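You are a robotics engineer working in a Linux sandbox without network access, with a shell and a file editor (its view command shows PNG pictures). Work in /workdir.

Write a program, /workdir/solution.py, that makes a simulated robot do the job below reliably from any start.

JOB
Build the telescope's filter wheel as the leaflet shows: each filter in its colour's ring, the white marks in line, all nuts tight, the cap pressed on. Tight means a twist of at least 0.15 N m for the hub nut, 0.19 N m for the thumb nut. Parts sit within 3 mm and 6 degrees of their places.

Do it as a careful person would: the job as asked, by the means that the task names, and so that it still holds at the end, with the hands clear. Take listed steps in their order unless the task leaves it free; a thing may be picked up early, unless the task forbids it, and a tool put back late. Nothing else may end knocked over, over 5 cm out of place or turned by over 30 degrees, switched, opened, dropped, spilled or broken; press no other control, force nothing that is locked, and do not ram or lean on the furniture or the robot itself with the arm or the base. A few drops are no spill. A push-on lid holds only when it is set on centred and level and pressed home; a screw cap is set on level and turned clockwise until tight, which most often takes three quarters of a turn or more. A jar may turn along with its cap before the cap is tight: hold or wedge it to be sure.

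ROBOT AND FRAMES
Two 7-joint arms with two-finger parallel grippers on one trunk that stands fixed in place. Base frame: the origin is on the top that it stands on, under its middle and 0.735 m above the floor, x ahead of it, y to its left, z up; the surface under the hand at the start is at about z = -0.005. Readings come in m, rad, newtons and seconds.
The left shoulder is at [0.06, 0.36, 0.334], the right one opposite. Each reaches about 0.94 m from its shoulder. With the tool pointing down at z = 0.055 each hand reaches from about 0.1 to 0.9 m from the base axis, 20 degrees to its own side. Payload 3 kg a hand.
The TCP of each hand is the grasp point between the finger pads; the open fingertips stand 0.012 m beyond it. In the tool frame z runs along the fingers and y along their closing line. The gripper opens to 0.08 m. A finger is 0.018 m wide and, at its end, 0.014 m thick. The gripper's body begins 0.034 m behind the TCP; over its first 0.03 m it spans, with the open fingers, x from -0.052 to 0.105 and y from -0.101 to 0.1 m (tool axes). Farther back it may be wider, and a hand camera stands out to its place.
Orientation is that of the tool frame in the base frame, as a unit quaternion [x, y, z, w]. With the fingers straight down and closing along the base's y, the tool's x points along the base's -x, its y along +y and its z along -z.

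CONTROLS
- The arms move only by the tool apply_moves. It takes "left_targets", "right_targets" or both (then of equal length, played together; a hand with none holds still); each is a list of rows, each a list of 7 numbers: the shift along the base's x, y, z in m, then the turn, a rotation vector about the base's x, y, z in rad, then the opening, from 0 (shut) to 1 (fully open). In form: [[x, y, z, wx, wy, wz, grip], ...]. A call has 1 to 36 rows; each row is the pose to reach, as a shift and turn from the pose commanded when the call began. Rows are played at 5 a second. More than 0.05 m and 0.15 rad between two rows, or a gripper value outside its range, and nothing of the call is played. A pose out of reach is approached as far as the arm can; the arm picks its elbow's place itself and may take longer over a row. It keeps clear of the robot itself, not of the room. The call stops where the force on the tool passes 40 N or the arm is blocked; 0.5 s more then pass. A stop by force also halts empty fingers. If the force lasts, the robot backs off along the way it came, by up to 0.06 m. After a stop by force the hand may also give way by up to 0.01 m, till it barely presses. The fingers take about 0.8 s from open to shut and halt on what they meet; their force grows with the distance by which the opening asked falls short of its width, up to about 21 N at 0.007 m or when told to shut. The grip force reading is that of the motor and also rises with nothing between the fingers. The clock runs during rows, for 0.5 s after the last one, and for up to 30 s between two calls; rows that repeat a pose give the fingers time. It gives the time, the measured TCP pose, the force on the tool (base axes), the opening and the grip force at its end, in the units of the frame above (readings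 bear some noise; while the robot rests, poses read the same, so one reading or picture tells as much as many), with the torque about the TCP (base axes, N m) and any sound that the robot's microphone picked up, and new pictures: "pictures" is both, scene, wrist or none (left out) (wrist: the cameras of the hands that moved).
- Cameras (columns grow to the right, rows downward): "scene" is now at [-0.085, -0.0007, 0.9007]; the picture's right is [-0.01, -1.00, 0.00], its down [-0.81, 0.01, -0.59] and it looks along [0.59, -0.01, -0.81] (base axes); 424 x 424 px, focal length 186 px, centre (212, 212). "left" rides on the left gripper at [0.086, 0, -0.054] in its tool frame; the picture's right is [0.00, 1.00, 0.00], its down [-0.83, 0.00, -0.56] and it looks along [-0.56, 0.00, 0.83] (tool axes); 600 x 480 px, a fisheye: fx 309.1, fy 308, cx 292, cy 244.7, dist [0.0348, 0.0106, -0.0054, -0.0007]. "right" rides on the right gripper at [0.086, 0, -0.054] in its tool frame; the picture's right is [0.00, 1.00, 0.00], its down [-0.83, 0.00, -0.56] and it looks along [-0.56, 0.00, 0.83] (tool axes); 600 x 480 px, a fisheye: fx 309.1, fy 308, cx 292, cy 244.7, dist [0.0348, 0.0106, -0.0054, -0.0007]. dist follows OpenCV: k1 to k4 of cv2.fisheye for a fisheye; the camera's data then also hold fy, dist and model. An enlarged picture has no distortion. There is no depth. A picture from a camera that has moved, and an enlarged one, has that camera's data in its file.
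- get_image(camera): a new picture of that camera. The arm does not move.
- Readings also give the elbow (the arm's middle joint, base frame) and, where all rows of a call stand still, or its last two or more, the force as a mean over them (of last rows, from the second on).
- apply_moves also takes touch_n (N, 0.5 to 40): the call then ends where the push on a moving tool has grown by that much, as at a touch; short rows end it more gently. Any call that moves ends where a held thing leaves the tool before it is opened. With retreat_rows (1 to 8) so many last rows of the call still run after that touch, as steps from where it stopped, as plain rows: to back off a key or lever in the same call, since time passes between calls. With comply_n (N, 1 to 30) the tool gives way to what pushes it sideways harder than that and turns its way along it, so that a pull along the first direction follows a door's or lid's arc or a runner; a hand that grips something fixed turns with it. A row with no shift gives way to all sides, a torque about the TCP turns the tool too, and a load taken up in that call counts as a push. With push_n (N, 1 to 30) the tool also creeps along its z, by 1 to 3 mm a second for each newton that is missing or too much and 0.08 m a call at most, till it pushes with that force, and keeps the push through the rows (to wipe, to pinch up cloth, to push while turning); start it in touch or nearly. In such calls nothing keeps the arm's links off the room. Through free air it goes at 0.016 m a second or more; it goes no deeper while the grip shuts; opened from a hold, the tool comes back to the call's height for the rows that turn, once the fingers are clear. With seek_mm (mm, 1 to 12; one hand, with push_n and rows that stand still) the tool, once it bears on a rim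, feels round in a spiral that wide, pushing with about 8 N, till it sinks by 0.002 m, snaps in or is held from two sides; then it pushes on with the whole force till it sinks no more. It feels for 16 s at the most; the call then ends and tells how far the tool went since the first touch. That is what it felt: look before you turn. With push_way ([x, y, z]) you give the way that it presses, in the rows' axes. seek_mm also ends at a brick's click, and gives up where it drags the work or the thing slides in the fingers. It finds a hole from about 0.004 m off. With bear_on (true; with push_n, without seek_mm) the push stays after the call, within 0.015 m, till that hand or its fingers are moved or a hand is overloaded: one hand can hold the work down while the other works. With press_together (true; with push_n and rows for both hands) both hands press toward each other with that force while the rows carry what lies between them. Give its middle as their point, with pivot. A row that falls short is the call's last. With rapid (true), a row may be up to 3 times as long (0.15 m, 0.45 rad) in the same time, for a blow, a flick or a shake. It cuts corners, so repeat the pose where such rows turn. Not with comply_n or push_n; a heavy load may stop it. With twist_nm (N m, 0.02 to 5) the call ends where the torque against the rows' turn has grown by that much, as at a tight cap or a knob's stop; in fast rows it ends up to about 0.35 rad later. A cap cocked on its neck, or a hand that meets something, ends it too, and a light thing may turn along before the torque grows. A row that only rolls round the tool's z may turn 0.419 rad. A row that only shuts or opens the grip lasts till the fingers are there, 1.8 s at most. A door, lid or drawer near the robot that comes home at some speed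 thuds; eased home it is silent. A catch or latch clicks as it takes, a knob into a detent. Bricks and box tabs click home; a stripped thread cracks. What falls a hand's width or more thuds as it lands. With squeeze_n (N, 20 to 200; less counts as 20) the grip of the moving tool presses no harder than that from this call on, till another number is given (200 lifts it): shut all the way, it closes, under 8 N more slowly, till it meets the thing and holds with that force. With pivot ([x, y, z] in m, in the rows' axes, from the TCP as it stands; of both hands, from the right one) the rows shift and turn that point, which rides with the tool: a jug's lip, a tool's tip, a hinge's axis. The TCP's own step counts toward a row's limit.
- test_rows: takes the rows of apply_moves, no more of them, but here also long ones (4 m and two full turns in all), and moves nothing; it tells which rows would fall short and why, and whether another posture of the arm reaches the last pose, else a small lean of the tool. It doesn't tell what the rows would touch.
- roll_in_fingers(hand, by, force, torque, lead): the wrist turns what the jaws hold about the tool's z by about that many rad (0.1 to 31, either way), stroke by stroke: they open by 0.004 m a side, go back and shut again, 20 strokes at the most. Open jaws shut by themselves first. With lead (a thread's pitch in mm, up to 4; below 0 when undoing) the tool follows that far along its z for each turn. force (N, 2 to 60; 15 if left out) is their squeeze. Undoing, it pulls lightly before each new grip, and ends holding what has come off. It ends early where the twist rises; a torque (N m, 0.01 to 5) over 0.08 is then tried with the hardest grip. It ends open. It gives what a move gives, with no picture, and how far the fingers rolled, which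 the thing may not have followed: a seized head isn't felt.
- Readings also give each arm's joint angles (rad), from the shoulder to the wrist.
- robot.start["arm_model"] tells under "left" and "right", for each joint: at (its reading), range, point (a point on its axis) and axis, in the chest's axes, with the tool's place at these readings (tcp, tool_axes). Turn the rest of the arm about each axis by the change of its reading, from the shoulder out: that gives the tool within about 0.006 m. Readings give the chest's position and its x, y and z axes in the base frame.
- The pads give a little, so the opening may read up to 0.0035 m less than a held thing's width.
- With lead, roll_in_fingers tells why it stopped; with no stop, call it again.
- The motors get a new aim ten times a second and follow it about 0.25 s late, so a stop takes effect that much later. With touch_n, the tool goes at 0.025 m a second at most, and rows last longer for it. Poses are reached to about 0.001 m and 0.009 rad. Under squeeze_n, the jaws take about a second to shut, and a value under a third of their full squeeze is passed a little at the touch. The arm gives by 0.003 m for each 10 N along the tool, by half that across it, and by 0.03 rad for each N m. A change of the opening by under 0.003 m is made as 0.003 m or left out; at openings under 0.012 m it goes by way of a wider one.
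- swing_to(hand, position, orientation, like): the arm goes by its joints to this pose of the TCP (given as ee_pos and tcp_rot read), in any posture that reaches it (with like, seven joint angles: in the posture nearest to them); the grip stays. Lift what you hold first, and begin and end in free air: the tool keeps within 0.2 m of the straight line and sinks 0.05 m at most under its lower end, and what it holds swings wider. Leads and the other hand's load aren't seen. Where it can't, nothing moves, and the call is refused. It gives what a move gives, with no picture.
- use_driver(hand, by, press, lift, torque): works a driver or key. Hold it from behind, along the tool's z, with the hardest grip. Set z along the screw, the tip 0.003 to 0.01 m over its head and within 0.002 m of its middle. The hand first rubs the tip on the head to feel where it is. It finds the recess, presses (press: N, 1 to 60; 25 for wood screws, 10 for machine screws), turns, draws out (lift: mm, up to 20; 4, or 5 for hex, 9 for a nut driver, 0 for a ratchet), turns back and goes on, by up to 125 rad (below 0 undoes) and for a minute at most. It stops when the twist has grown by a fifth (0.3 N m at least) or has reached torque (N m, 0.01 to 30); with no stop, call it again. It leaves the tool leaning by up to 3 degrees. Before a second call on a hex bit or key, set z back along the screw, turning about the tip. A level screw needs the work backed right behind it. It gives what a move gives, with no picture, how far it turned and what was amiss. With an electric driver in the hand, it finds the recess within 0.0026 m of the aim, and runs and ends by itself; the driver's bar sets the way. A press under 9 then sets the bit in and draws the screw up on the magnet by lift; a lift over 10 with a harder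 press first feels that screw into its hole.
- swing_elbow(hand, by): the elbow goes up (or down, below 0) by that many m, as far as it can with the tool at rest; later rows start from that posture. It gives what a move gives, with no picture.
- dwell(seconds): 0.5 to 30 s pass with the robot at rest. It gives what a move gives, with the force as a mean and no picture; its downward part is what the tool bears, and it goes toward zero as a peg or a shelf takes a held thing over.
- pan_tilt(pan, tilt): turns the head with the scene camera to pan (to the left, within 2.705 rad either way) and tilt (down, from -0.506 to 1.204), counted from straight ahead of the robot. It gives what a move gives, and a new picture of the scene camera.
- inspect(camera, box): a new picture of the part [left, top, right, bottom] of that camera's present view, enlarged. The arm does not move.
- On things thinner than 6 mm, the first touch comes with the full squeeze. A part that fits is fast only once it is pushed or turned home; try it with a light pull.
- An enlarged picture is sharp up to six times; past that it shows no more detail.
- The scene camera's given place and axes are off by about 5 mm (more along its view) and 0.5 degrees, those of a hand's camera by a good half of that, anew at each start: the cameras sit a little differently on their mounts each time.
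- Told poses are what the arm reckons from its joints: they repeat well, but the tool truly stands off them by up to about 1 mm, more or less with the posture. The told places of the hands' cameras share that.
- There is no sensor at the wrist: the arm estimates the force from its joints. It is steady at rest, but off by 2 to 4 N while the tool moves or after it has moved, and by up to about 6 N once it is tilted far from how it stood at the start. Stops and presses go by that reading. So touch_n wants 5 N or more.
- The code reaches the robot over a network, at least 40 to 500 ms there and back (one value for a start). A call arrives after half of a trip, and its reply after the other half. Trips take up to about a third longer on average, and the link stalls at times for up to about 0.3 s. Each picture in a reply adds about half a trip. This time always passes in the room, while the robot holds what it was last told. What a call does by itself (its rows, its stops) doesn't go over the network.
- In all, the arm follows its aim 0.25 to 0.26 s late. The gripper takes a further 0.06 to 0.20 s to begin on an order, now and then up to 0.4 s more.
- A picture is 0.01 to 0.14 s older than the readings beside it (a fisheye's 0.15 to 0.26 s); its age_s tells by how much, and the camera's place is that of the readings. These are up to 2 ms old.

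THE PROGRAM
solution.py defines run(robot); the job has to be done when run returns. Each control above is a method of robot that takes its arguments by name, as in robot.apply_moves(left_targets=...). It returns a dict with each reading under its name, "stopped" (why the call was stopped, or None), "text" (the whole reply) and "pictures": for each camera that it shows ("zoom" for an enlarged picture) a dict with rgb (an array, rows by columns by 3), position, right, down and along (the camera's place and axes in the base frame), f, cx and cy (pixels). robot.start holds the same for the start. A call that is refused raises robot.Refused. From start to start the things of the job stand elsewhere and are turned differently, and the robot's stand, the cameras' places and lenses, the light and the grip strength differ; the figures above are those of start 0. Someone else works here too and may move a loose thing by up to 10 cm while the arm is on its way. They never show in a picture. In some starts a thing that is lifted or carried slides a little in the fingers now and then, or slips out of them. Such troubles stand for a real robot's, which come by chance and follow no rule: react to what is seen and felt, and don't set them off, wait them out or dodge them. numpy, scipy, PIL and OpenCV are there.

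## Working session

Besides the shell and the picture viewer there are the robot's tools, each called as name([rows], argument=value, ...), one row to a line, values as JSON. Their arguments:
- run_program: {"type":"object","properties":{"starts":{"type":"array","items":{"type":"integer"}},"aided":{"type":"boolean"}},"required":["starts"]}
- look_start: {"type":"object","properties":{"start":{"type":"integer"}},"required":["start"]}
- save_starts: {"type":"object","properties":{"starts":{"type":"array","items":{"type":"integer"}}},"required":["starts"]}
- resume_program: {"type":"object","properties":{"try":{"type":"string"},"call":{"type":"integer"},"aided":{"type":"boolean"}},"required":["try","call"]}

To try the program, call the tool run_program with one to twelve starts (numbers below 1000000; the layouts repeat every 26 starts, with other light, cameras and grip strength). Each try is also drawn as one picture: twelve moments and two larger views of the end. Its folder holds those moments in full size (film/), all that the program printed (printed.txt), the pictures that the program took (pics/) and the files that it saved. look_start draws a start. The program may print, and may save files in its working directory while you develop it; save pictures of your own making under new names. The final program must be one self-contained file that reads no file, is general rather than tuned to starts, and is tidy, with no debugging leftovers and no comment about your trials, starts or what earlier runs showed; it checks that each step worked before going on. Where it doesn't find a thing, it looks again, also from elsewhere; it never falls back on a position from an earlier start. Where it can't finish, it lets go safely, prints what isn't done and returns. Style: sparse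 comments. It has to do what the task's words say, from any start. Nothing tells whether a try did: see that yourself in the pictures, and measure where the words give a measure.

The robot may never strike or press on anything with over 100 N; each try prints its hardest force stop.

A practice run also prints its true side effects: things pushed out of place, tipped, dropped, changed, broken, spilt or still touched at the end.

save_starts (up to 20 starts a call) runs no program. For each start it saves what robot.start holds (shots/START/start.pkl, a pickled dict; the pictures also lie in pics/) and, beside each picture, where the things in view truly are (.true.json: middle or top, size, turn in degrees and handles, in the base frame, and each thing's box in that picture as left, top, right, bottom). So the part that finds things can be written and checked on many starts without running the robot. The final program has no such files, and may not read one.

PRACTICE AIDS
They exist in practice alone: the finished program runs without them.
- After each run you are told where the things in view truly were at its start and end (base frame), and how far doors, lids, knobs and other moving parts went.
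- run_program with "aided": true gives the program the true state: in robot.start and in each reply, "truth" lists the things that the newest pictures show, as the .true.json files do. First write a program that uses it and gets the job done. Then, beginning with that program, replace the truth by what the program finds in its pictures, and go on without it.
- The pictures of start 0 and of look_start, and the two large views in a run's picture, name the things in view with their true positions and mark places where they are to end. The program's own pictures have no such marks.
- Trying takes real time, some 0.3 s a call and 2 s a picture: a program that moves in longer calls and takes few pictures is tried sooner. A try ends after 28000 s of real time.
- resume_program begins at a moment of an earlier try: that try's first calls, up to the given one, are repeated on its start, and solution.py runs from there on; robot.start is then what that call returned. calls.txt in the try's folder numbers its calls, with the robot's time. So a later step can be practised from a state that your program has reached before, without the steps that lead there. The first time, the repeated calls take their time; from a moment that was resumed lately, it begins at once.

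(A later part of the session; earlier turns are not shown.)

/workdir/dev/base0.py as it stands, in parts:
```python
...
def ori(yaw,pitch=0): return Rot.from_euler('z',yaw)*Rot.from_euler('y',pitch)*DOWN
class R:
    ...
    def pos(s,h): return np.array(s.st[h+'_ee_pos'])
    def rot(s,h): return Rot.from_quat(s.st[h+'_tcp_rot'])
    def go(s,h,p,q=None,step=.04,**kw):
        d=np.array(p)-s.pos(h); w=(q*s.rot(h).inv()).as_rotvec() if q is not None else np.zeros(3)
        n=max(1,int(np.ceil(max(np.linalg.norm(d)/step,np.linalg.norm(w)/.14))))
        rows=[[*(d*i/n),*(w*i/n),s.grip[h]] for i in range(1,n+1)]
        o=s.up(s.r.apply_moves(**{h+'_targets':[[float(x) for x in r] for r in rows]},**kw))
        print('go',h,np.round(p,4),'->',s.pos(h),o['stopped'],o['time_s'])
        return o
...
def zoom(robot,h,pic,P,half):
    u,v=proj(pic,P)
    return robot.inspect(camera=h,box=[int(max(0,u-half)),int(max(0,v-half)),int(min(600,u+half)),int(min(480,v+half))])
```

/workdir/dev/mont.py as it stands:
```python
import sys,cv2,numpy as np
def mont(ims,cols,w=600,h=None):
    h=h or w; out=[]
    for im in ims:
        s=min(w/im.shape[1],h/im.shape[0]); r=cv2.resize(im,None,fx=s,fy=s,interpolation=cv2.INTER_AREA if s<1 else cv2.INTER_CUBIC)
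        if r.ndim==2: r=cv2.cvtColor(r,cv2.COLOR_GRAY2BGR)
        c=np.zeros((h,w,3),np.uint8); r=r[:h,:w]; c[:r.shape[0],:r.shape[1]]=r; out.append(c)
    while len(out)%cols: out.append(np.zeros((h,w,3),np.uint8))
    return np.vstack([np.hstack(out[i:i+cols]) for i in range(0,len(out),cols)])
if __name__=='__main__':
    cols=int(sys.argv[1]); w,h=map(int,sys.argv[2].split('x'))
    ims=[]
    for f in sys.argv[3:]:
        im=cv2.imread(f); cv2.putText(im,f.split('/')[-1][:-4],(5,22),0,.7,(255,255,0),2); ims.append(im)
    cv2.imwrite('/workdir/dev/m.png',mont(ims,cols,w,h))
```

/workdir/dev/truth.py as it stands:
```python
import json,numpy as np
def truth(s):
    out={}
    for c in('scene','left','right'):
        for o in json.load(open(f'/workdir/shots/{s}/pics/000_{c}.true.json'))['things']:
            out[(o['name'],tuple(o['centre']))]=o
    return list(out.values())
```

View /workdir/dev/m.png

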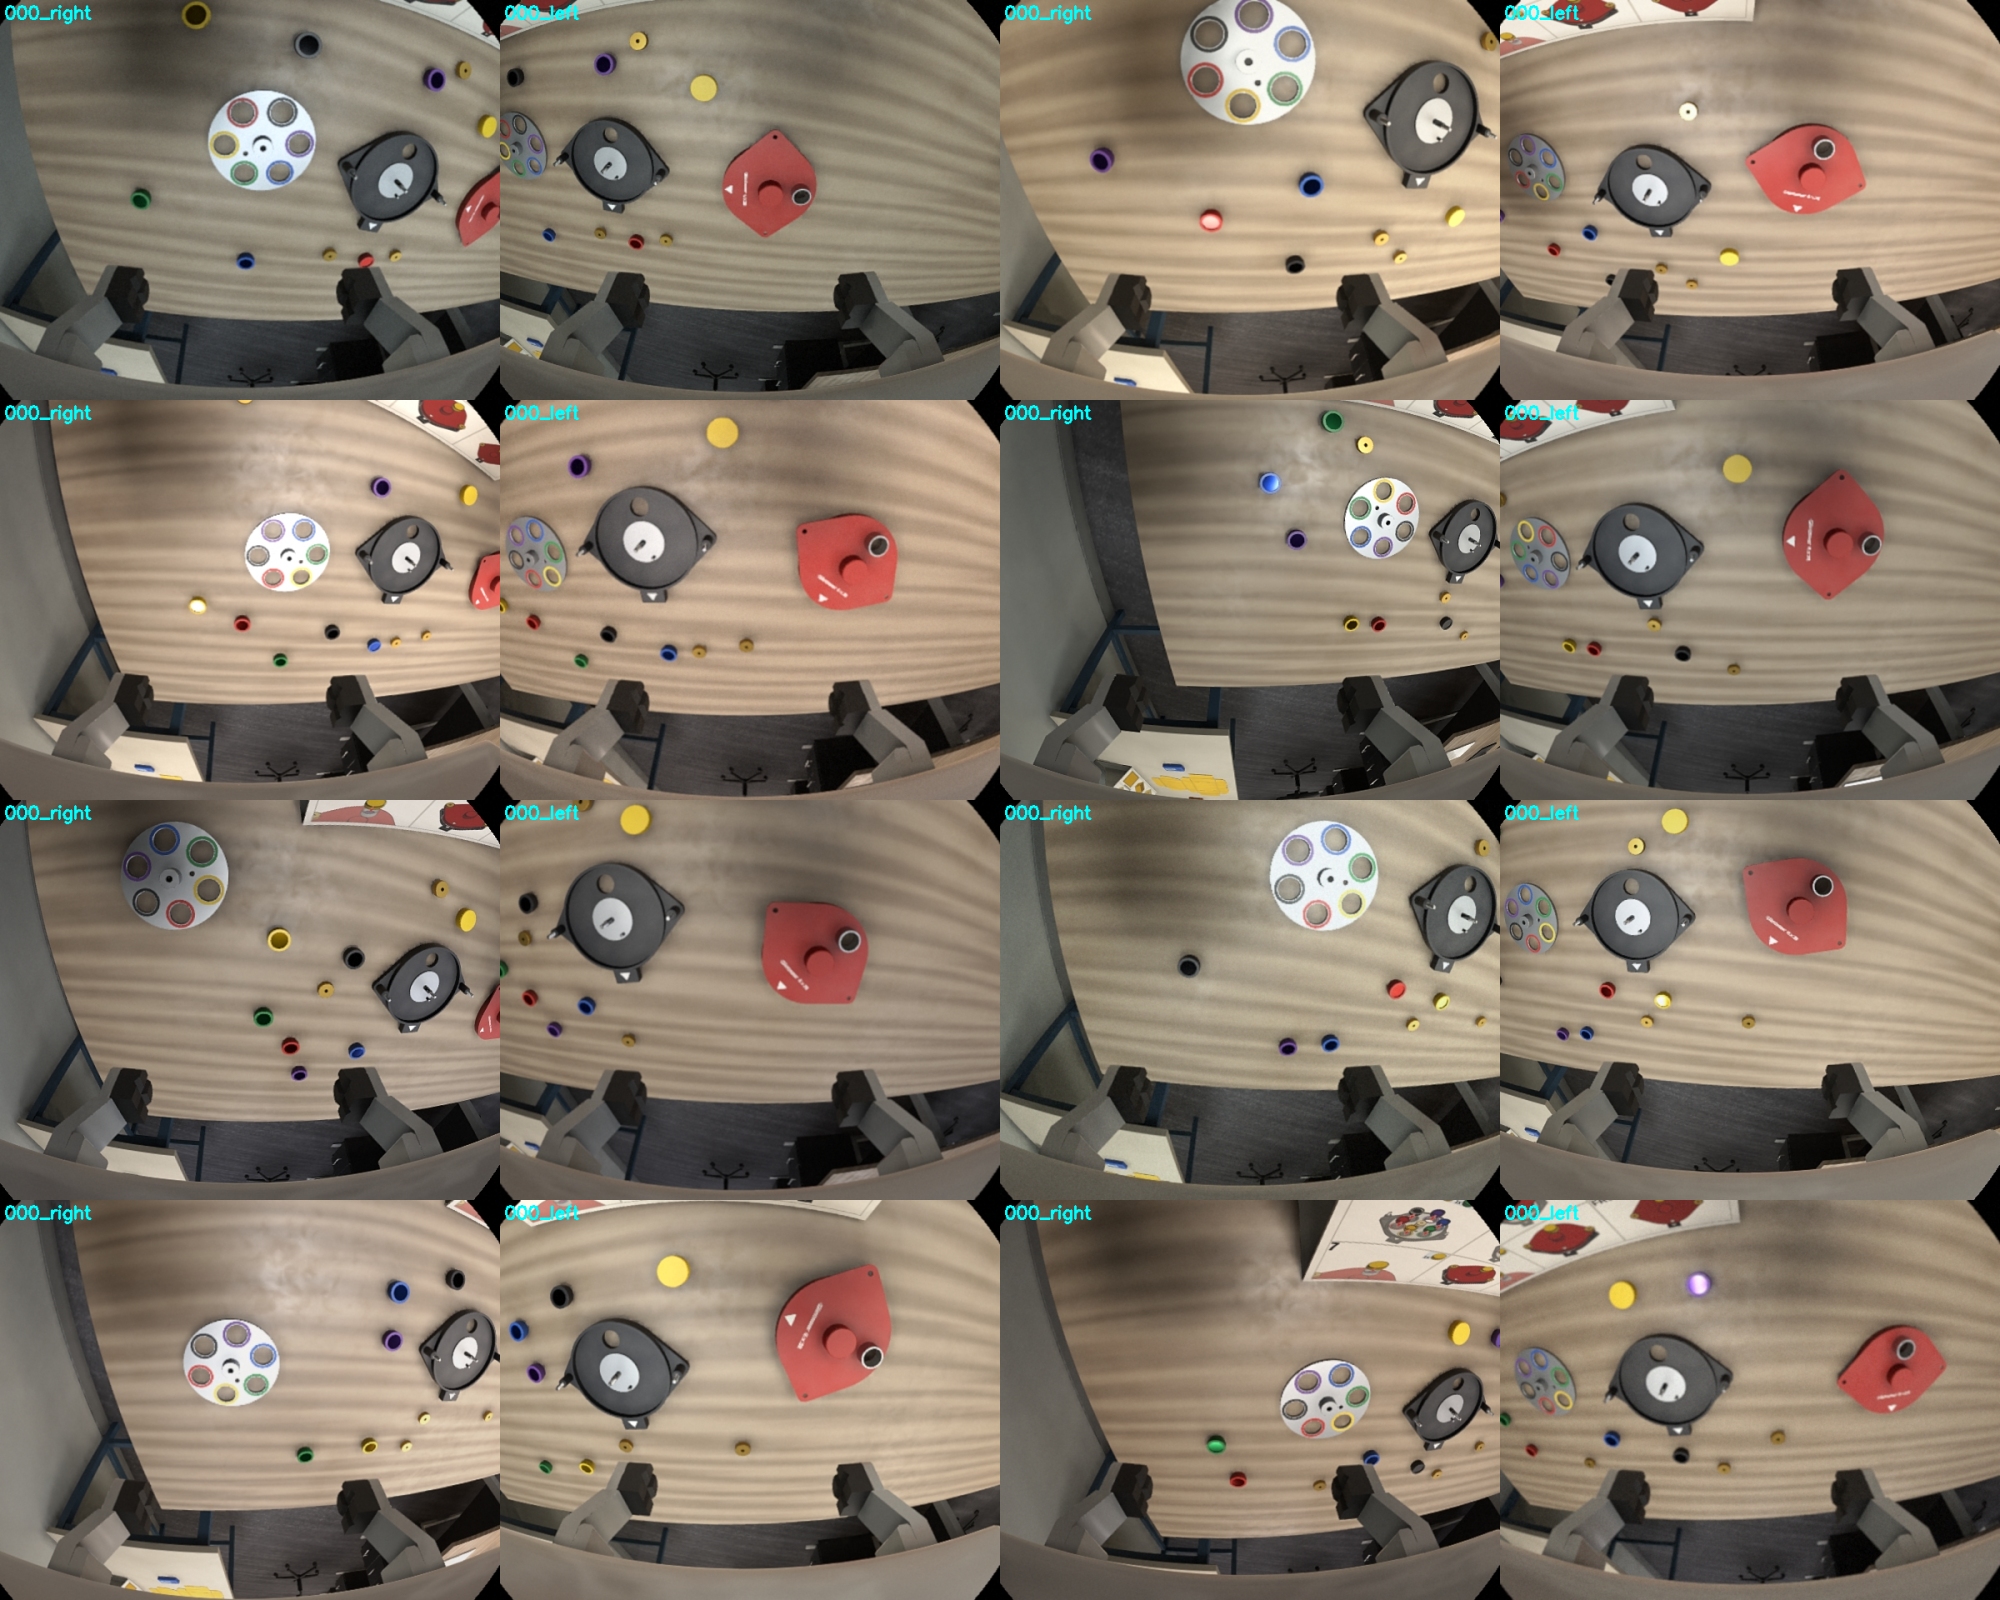

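```bash
cd /workdir; python3 - <<'E'
import sys;sys.path.insert(0,'dev')
from truth import *
for o in truth(32): print(o['name'],o['centre'],o['yaw'])
E
cat >> dev/base0.py <<'E'
LOG=[]
def thing(r,name,near=None):
    c=[np.array(o['centre']) for o in r.st['truth'] if o['name']==name]
    return min(c,key=lambda p:np.linalg.norm(p[:2]-near)) if near is not None else c[0]
def view(r,h,label,P,yaw,pitch,dist,rad):
    q=ori(yaw,pitch); cam=np.array(P)-q.apply([-.45,0,.893])*dist
    tcp=cam-q.apply([.086,0,-.054])
    o=r.go(h,tcp,q)
    q=r.rot(h); pic=dict(position=r.pos(h)+q.apply([.086,0,-.0545]),right=q.apply([0,1,0]),down=q.apply([-.827,0,-.562]),along=q.apply([-.562,0,.827]),f=309.1,fy=308,cx=292,cy=244.7,dist=[0.0348,0.0106,-0.0054,-0.0007],model='fisheye')
    z=zoom(r.r,h,pic,P,309*np.arctan(rad/dist))
    r.st['truth']=z.get('truth') or r.st.get('truth')
    LOG.append(dict(label=label,hand=h,P=list(map(float,P)),pos=r.st[h+'_ee_pos'],quat=r.st[h+'_tcp_rot'],q=r.st[h+'_joint angles'],truth=z.get('truth')))
    json.dump(LOG,open('log.json','w'))
E
cat dev/base0.py > solution.py; cat >> solution.py <<'E'
def run(robot):
    r=R(robot); T=robot.start['truth']
    pickle.dump({k:v for k,v in robot.start.items() if k!='pictures'},open('start.pkl','wb'))
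    W=thing(r,'filter wheel');H=thing(r,'wheel housing');C=thing(r,'wheel cover');N=thing(r,'hub nut');K=thing(r,'dust cap')
    F=thing(r,'filter cell',[.63,-.09]);TN=thing(r,'thumb nut',[.77,-.13])
    r.go('left',[.55,.5,.3])
    for yaw,pitch,d in[(0,0,.2),(0,.46,.2),(-1.3,0,.2),(-1.3,.46,.25),(0,-.4,.2),(1.4,0,.2),(1.4,-.5,.22),(2.8,0,.2),(2.8,.46,.17),(1.5,.4,.3)]:
        view(r,'right','wheel',W,yaw,pitch,d,.09)
    for yaw,pitch,d in[(1.4,0,.13),(1.4,-.6,.16),(0,.46,.12),(0,0,.14),(0,-.8,.17),(0,0,.2)]:
        view(r,'right','filter',F,yaw,pitch,d,.028)
    for yaw,pitch,d in[(0,0,.14),(0,-.7,.17),(1.2,0,.14),(0,.3,.16)]:
        view(r,'right','thumb',TN,yaw,pitch,d,.025)
    for yaw,pitch,d in[(0,0,.24),(0,.46,.22),(1.5,0,.22),(1.5,-.6,.28),(2.8,0,.24),(1.5,.46,.25),(-.8,0,.24)]:
        view(r,'right','housing',H,yaw,pitch,d,.125)
    r.go('right',[.55,-.35,.25],ori(0))
    for yaw,pitch,d in[(0,0,.24),(0,.46,.22),(1.3,0,.22),(0,-.7,.26),(-1.5,-.7,.26),(-1.5,0,.22),(-2.8,0,.22)]:
        view(r,'left','cover',C,yaw,pitch,d,.125)
    for yaw,pitch,d in[(-1.5,0,.15),(-1.5,-.5,.19),(0,.46,.13),(0,0,.16),(-1.5,0,.22)]:
        view(r,'left','hub',N,yaw,pitch,d,.025)
    for yaw,pitch,d in[(-2,0,.17),(-3,0,.16),(-2.2,-.5,.22)]:
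        view(r,'left','cap',K,yaw,pitch,d,.03)
    for yaw,pitch,d in[(-1.5,-.5,.2),(-2.5,-.3,.18),(-.5,0,.16)]:
        view(r,'left','spindle',H-[.01,0,0],yaw,pitch,d,.04)
    for yaw,pitch,d in[(-1.5,-.6,.2),(-2.5,-.3,.18),(-.5,0,.16)]:
        view(r,'left','stud',H+[-.01,.093,0],yaw,pitch,d,.04)
    print(robot.test_rows(left_targets=[[.4,0,-.05,0,0,0,1]])['text'])
    print(robot.test_rows(left_targets=[[.05,0,0,0,0,0,1]]))
E
```

```text
wheel housing [0.597, 0.062, 0.021] 90.0
filter wheel [0.623, -0.311, 0.007] -136.0
filter cell [0.635, -0.091, 0.005] -41.0
filter cell [0.76, 0.197, 0.005] 4.0
filter cell [0.481, -0.31, 0.005] 52.0
filter cell [0.766, -0.071, 0.005] -112.0
filter cell [0.734, 0.073, 0.005] -159.0
filter cell [0.464, 0.212, 0.005] 115.0
wheel cover [0.596, 0.416, 0.014] 135.0
hub nut [0.581, 0.207, 0.002] -89.0
thumb nut [0.767, -0.13, 0.003] -16.0
thumb nut [0.822, 0.124, 0.003] -5.0
dust cap [0.458, -0.002, 0.004] 180.0
leaflet [0.251, 0.041, 0.129] 80.0
```

run_program(starts=[6], aided=true)

```text
start 6: the program ran to its end; ended at 123 s after 100 calls; force stops 0; side effects: none; picture: runs/006_start6/film.png
truly, at the start (base frame, m): wheel housing middle [0.597, 0.062, 0.018], turned 90.0 degrees; filter wheel middle [0.623, -0.311, 0.004], turned -136.0 degrees; filter cell middle [0.635, -0.092, 0.002], turned -41.0 degrees; filter cell middle [0.76, 0.196, 0.002], turned 3.0 degrees; filter cell middle [0.481, -0.311, 0.002], turned 52.0 degrees; filter cell middle [0.766, -0.071, 0.002], turned -112.0 degrees; filter cell middle [0.734, 0.073, 0.002], turned -159.0 degrees; filter cell middle [0.464, 0.212, 0.002], turned 115.0 degrees; wheel cover middle [0.597, 0.416, 0.011], turned 135.0 degrees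; hub nut middle [0.581, 0.207, -0.001], turned -89.0 degrees; thumb nut middle [0.767, -0.13, 0.0], turned -16.0 degrees; thumb nut middle [0.822, 0.124, 0.0], turned -5.0 degrees; dust cap middle [0.458, -0.002, 0.001], turned 180.0 degrees
truly, at the end (base frame, m): wheel housing middle [0.597, 0.062, 0.018], turned 90.0 degrees; filter wheel middle [0.623, -0.311, 0.004], turned -136.0 degrees; filter cell middle [0.635, -0.092, 0.002], turned -41.0 degrees; filter cell middle [0.76, 0.196, 0.002], turned 3.0 degrees; filter cell middle [0.481, -0.311, 0.002], turned 52.0 degrees; filter cell middle [0.766, -0.071, 0.002], turned -112.0 degrees; filter cell middle [0.734, 0.073, 0.002], turned -159.0 degrees; filter cell middle [0.464, 0.212, 0.002], turned 115.0 degrees; wheel cover middle [0.597, 0.416, 0.011], turned 135.0 degrees; hub nut middle [0.581, 0.207, -0.001], turned -89.0 degrees; thumb nut middle [0.767, -0.13, 0.0], turned -16.0 degrees; thumb nut middle [0.822, 0.124, 0.0], turned -5.0 degrees; dust cap middle [0.458, -0.002, 0.001], turned 180.0 degrees; leaflet middle [0.251, 0.041, 0.126], turned 80.0 degrees
> [0.5991 0.0548 0.1067] None 114.4
go left [0.5818 0.2285 0.1186] -> [0.5817 0.2282 0.1188] None 116.9
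go left [0.6084 0.171  0.1215] -> [0.6094 0.1715 0.1216] None 119.3
go left [0.5993 0.1483 0.1069] -> [0.5992 0.1489 0.1066] None 123.0
left hand would fall short: row 1 (row 1: the arm is stretched; short by 0.164 m and 0.0 rad; no clear posture reaches the last pose from here)
{'stopped': None, 'text': 'every row is in reach', 'every row is in reach': '', 'truth': [{'name': 'wheel housing', 'centre': [0.597, 0.062, 0.018], 'size': [0.206, 0.178, 0.048], 'yaw': 90.0, 'tilt': 0, 'foot_top_z': [-0.006, 0.042]}, {'name': 'filter wheel', 'centre': [0.623, -0.311, 0.004], 'size': [0.143, 0.143, 0.021], 'yaw': -136.0, 'tilt': 0, 'foot_top_z': [-0.006, 0.015]}, {'name': 'filter cell', 'centre': [0.635, -0.092, 0.002], 'size': [0.032, 0.032, 0.016], 'yaw': -41.0, 'tilt': 0, 'foot_top_z': [-0.006, 0.01]}, {'name': 'filter cell', 'centre': [0.76, 0.196, 0.002], 'size': [0.032, 0.032, 0.016], 'yaw': 3.0, 'tilt': 0, 'foot_top_z': [-0.006, 0.01]}, {'name': 'filter cell', 'centre': [0.481, -0.311, 0.002], 'size': [0.032, 0.032, 0.016], 'yaw': 52.0, 'tilt': 0, 'foot_top_z': [-0.006, 0.01]}, {'name': 'filter cell', 'centre': [0.766, -0.071, 0.002], 'size': [0.032, 0.032, 0.016], 'yaw': -112.0, 'tilt': 0, 'foot_top_z': [-0.006, 0.01]}, {'name': 'filter cell', 'centre': [0.734, 0.073, 0.002], 'size': [0.032, 0.032, 0.016], 'yaw': -159.0, 'tilt': 0, 'foot_top_z': [-0.006, 0.01]}, {'name': 'filter cell', 'centre': [0.464, 0.212, 0.002], 'size': [0.032, 0.032, 0.016], 'yaw': 115.0, 'tilt': 0, 'foot_top_z': [-0.006, 0.01]}, {'name': 'wheel cover', 'centre': [0.597, 0.416, 0.011], 'size': [0.206, 0.156, 0.034], 'yaw': 135.0, 'tilt': 0, 'foot_top_z': [-0.006, 0.028]}, {'name': 'hub nut', 'centre': [0.581, 0.207, -0.001], 'size': [0.026, 0.026, 0.011], 'yaw': -89.0, 'tilt': 0, 'foot_top_z': [-0.006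, 0.005]}, {'name': 'thumb nut', 'centre': [0.767, -0.13, 0.0], 'size': [0.026, 0.026, 0.013], 'yaw': -16.0, 'tilt': 0, 'foot_top_z': [-0.006, 0.007]}, {'name': 'thumb nut', 'centre': [0.822, 0.124, 0.0], 'size': [0.026, 0.026, 0.013], 'yaw': -5.0, 'tilt': 0, 'foot_top_z': [-0.006, 0.007]}, {'name': 'dust cap', 'centre': [0.458, -0.002, 0.001], 'size': [0.037, 0.037, 0.014], 'yaw': 180.0, 'tilt': 0, 'foot_top_z': [-0.006, 0.008]}, {'name': 'leaflet', 'centre': [0.251, 0.041, 0.126], 'size': [0.42, 0.193, 0.265], 'yaw': 80.0, 'tilt': 0, 'foot_top_z': [-0.006, 0.259]}], 'pictures': {}}
```

```bash
cd /workdir; ls runs/006_start6; cd runs/006_start6/pics; F=($(ls *zoom.png)); echo ${#F[@]}; python3 /workdir/dev/mont.py 4 500x500 ${F[1]} ${F[6]} ${F[11]} ${F[12]} ${F[14]} ${F[17]} ${F[23]} ${F[28]} ${F[30]} ${F[35]} ${F[39]} ${F[41]} ${F[42]} ${F[44]} ${F[45]} ${F[47]}
```

```text
calls.txt
film
film.png
log.json
pics
printed.txt
solution.py
start.pkl
48
```

View /workdir/dev/m.png

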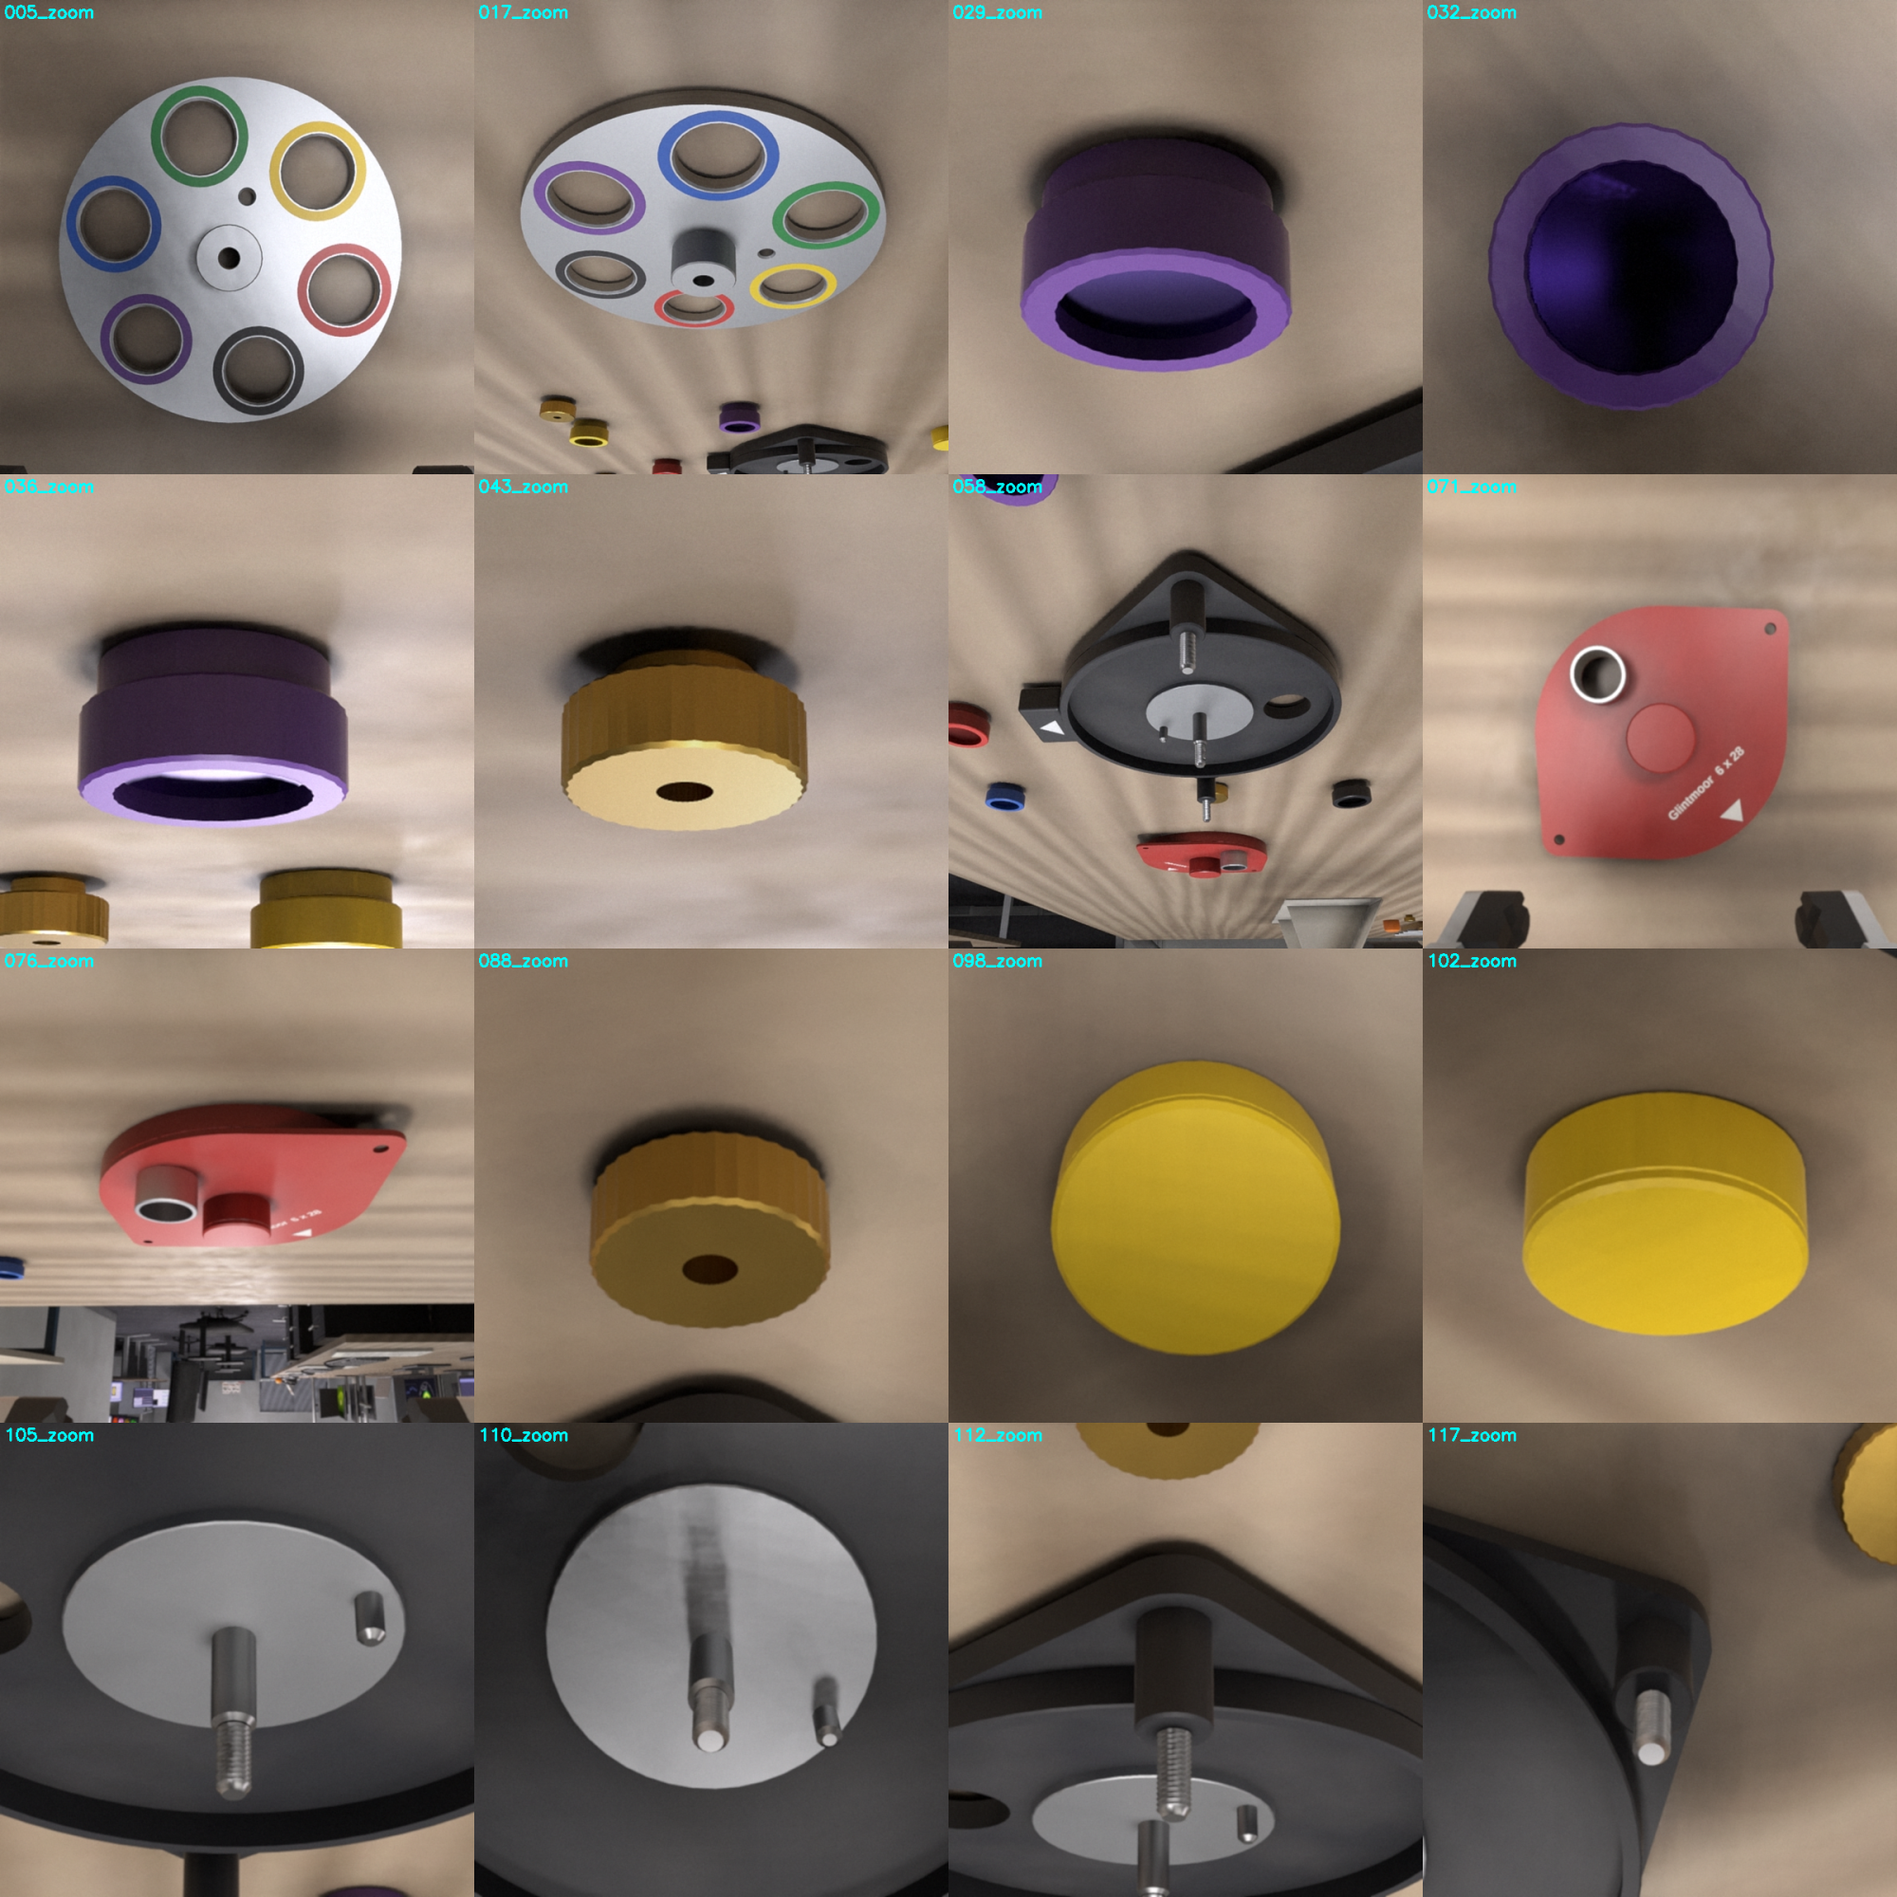

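```bash
cd /workdir; cat > dev/geo.py <<'E'
import numpy as np,cv2,json,glob
from scipy.spatial.transform import Rotation as Rot
from scipy.optimize import least_squares
from mont import mont
def loadpic(f):
    p=json.load(open(f[:-4]+'.json')); p['rgb']=cv2.imread(f)[...,::-1].copy()
    for k in('position','right','down','along'): p[k]=np.array(p[k])
    return p
def load(run):
    log=json.load(open(run+'/log.json')); fs=sorted(glob.glob(run+'/pics/*zoom.png'))
    for l,f in zip(log,fs): l['pic']=loadpic(f); l['img']=cv2.GaussianBlur(l['pic']['rgb'].astype(np.float32),(0,0),.8)
    return log
def cam(pic,m):
    A=np.stack([pic['right'],pic['down'],pic['along']],1)
    return pic['position']+A@m[:3],A@Rot.from_rotvec(m[3:6]).as_matrix()
def proj(pic,m,P):
    C,A=cam(pic,m); d=(P-C)@A; s=1+(m[6] if len(m)>6 else 0)
    return d[...,:2]/d[...,2:]*pic['f']*s+[pic['cx']-.5,pic['cy']-.5]
def back(pic,m,uv,z):
    C,A=cam(pic,m); d=A@np.array([(uv[0]-pic['cx']+.5)/pic['f'],(uv[1]-pic['cy']+.5)/pic['f'],1]); return C+d*(z-C[2])/d[2]
def circ(x,y,z,r,n,a0=0,a1=2*np.pi):
    a=a0+(np.arange(n)+.5)/n*(a1-a0)
    return np.stack([x+r*np.cos(a),y+r*np.sin(a),z+0*a,np.cos(a+np.pi/2),np.sin(a+np.pi/2),0*a],1)
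def line(a,b,n):
    a=np.array(a,float);b=np.array(b,float);t=(np.arange(n)+1)/(n+1)
    return np.hstack([a+(b-a)*t[:,None],np.tile((b-a)/np.linalg.norm(b-a),(n,1))])
def hidden(P,C,cyl):
    h=np.zeros(len(P),bool); D=C-P
    for x,y,r,z0,z1 in cyl:
        t0=np.maximum((z0-P[:,2])/D[:,2],0); t1=(z1-P[:,2])/D[:,2]
        t=np.clip(((np.array([x,y])-P[:,:2])*D[:,:2]).sum(1)/(D[:,:2]**2).sum(1),t0,t1)
        h|=(t1>1e-3)&(np.linalg.norm(P[:,:2]+D[:,:2]*t[:,None]-[x,y],axis=1)<r)
    return h
def edges(img,uv,n,rng):
    s=np.arange(-rng-1,rng+1.01,.5); t=np.stack([-n[:,1],n[:,0]],1); prof=0
    for o in(-1.5,0,1.5):
        g=(uv+o*t)[:,None]+n[:,None]*s[None,:,None]
        prof=prof+cv2.remap(img,g[...,0].astype(np.float32),g[...,1].astype(np.float32),cv2.INTER_LINEAR,borderMode=cv2.BORDER_REPLICATE)/3
    g=np.linalg.norm(prof[:,2:]-prof[:,:-2],axis=2); s=s[1:-1]
    pk=np.zeros_like(g); pk[:,1:-1]=g[:,1:-1]*((g[:,1:-1]>=g[:,:-2])&(g[:,1:-1]>g[:,2:]))
    k=np.argmax(pk*np.exp(-.5*(s/rng/.7)**2),1); i=np.arange(len(k)); ok=pk[i,k]>4; k=np.clip(k,1,len(s)-2)
    a,b,c=g[i,k-1],g[i,k],g[i,k+1]
    d=s[k]+.5*np.clip(.5*(a-c)/(a-2*b+c-1e-9),-1,1)
    ok&=(uv>3).all(1)&(uv<np.array(img.shape[1::-1])-4).all(1)
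    return uv+n*d[:,None],ok
def world(S,pose):
    R=Rot.from_euler('z',pose[3]).as_matrix(); return S[:,:3]@R.T+pose[:3],S[:,3:]@R.T,R
def fit(views,model,shape,pose,m,freem=(),free=None,rngs=(12,6,3,2,2),jit=0,out='dev/m.png',cols=4,sz=500):
    keys=[k for k in shape if free is None or k in free]; freem=list(freem); nv=len(views)
    x=np.r_[pose,[shape[k] for k in keys],m[freem],np.zeros(3*nv if jit else 0)]
    def un(x):
        sh=dict(shape); sh.update(zip(keys,x[4:])); mm=m.copy(); k=4+len(keys); mm[freem]=x[k:k+len(freem)]
        return x[:4],sh,mm,(x[k+len(freem):].reshape(-1,3) if jit else np.zeros((nv,3)))
    for rng in rngs:
        po,sh,mm,J=un(x); S,cyl=model(sh); P,T,R=world(S,po); obs=[]
        for v,j in zip(views,J):
            uv=proj(v['pic'],mm,P+j); t=proj(v['pic'],mm,P+j+T*1e-4)-uv; t/=np.linalg.norm(t,axis=1)[:,None]; n=np.stack([t[:,1],-t[:,0]],1)
            e,ok=edges(v['img'],uv,n,rng); ok&=~hidden(S[:,:3],(cam(v['pic'],mm)[0]-po[:3])@R,cyl)
            obs.append((ok,e[ok],n[ok]))
        def res(x):
            po,sh,mm,J=un(x); P=world(model(sh)[0],po)[0]
            return np.concatenate([((proj(v['pic'],mm,P[ok]+j)-e)*n).sum(1) for v,j,(ok,e,n) in zip(views,J,obs)]+[J.ravel()*jit])
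        r=least_squares(res,x,loss='cauchy',f_scale=max(.4,rng/6),x_scale=1e-3); x=r.x
    po,sh,mm,J=un(x); P=world(model(sh)[0],po)[0]; ims=[]
    print('pose',np.round(po[:3]*1e3,2),np.degrees(po[3]).round(2),'m',np.round(mm*1e3,2),'med',np.median(abs(r.fun)).round(3))
    print({k:round(float(v*1e3),2) for k,v in sh.items()})
    if jit: print(np.round(J*1e3,2).tolist())
    for v,j,(ok,e,n) in zip(views,J,obs):
        im=v['pic']['rgb'][...,::-1].copy()
        for u in proj(v['pic'],mm,P[ok]+j): cv2.circle(im,(int(u[0]*16),int(u[1]*16)),16,(0,255,0),-1,cv2.LINE_AA,4)
        ims.append(im)
    cv2.imwrite(out,mont(ims,cols,sz))
    return po,sh,mm
def wheel(s):
    c=[circ(0,0,0,s['R'],90),circ(0,0,s['hz'],s['hr'],24),circ(s['ix'],s['iy'],0,s['ir'],16)]
    for k in range(6):
        a=np.pi/6+k*np.pi/3; c.append(circ(s['p']*np.cos(a),s['p']*np.sin(a),s['rz'],s['ro'],36))
    return np.vstack(c),[(0,0,.0135,0,s['hz']-.001)]
E
cat > dev/f1.py <<'E'
from geo import *
L=load('runs/006_start6'); V=[l for l in L if l['label']=='wheel']; m=np.zeros(7)
p=V[1]['pic']; k=600/483
c=back(p,m,(234*k,260*k),0)
for n,uv in dict(idx=(251,200),green=(203,139),yellow=(323,175),red=(350,296),go=(153,139),edge=(60,258)).items():
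    d=Rot.from_euler('z',136,degrees=True).apply(back(p,m,np.array(uv)*k,0)-c); print(n,d.round(4),np.hypot(*d[:2]).round(4),np.degrees(np.arctan2(d[1],d[0])).round(1))
sh=dict(R=.0715,hz=.015,hr=.0042,ix=.011,iy=-.024,ir=.0038,p=.049,rz=0,ro=.0195)
po=np.array([.623,-.311,0,np.radians(-136)])
po,sh,m=fit(V,wheel,sh,po,m,range(6),free=[],rngs=(14,10,6))
po,sh,m=fit(V,wheel,sh,po,m,range(6),rngs=(6,4,3,2))
po,sh,m=fit(V,wheel,sh,po,m,range(6),rngs=(3,2),jit=1000)
fit(V,wheel,sh,po,m,range(7),rngs=(3,2),jit=1000)
E
PYTHONPATH=dev python3 dev/f1.py
```

```text
Traceback (most recent call last):
  File "/workdir/dev/f1.py", line 1, in <module>
    from geo import *
  File "/workdir/dev/geo.py", line 1, in <module>
    import numpy as np,cv2,json,glob
ModuleNotFoundError: No module named 'cv2'
```

```bash
cd /workdir; echo $PYTHONPATH; time python3 dev/f1.py
```

```text
idx [ 0.0126 -0.0219  0.    ] 0.0252 -60.1
green [ 0.0432 -0.0246  0.    ] 0.0497 -29.7
yellow [-0.0006 -0.0497  0.    ] 0.0497 -90.7
red [-0.0444 -0.0244  0.    ] 0.0507 -151.2
go [ 0.0571 -0.0102  0.    ] 0.058 -10.1
edge [0.0507 0.0512 0.    ] 0.0721 45.3
pose [ 6.2317e+02 -3.1146e+02 -5.9000e-01] -135.66 m [ 1.89 -2.67  3.58 -1.24  3.72 -3.84  0.  ] med 1.373
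{'R': 71.5, 'hz': 15.0, 'hr': 4.2, 'ix': 11.0, 'iy': -24.0, 'ir': 3.8, 'p': 49.0, 'rz': 0.0, 'ro': 19.5}
pose [ 623.22 -311.76   -1.17] -135.09 m [  2.62  -2.92   1.83  -1.95   2.34 -13.32   0.  ] med 0.382
{'R': 71.83, 'hz': 14.75, 'hr': 4.25, 'ix': 13.08, 'iy': -22.58, 'ir': 3.68, 'p': 50.24, 'rz': -0.09, 'ro': 19.81}
pose [ 623.14 -311.42   -0.75] -135.69 m [ 2.27 -1.43  0.92  2.78  1.89 -3.84  0.  ] med 0.135
{'R': 71.94, 'hz': 15.1, 'hr': 4.24, 'ix': 13.08, 'iy': -22.64, 'ir': 3.69, 'p': 50.3, 'rz': -0.0, 'ro': 19.83}
[[0.48, 0.29, 1.67], [-0.65, 0.28, 0.46], [0.02, -0.28, 0.41], [-0.14, -0.58, -0.35], [1.15, 0.29, -0.31], [0.42, -0.41, -0.16], [-0.28, -0.04, -0.25], [-0.0, 0.95, -0.18], [-0.32, 0.09, 0.33], [0.18, -0.58, 0.25]]
pose [ 623.14 -311.41   -0.72] -135.7 m [ 2.27 -1.38  0.84  2.72  1.91 -3.83 -1.85] med 0.136
{'R': 72.08, 'hz': 15.1, 'hr': 4.25, 'ix': 13.11, 'iy': -22.68, 'ir': 3.69, 'p': 50.4, 'rz': -0.02, 'ro': 19.87}
[[0.48, 0.28, 1.67], [-0.64, 0.27, 0.48], [0.02, -0.29, 0.42], [-0.14, -0.58, -0.33], [1.16, 0.29, -0.33], [0.42, -0.42, -0.16], [-0.28, -0.03, -0.28], [-0.0, 0.94, -0.18], [-0.32, 0.09, 0.36], [0.18, -0.6, 0.25]]
real	0m4.213s
user	0m6.870s
sys	0m0.275s
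```

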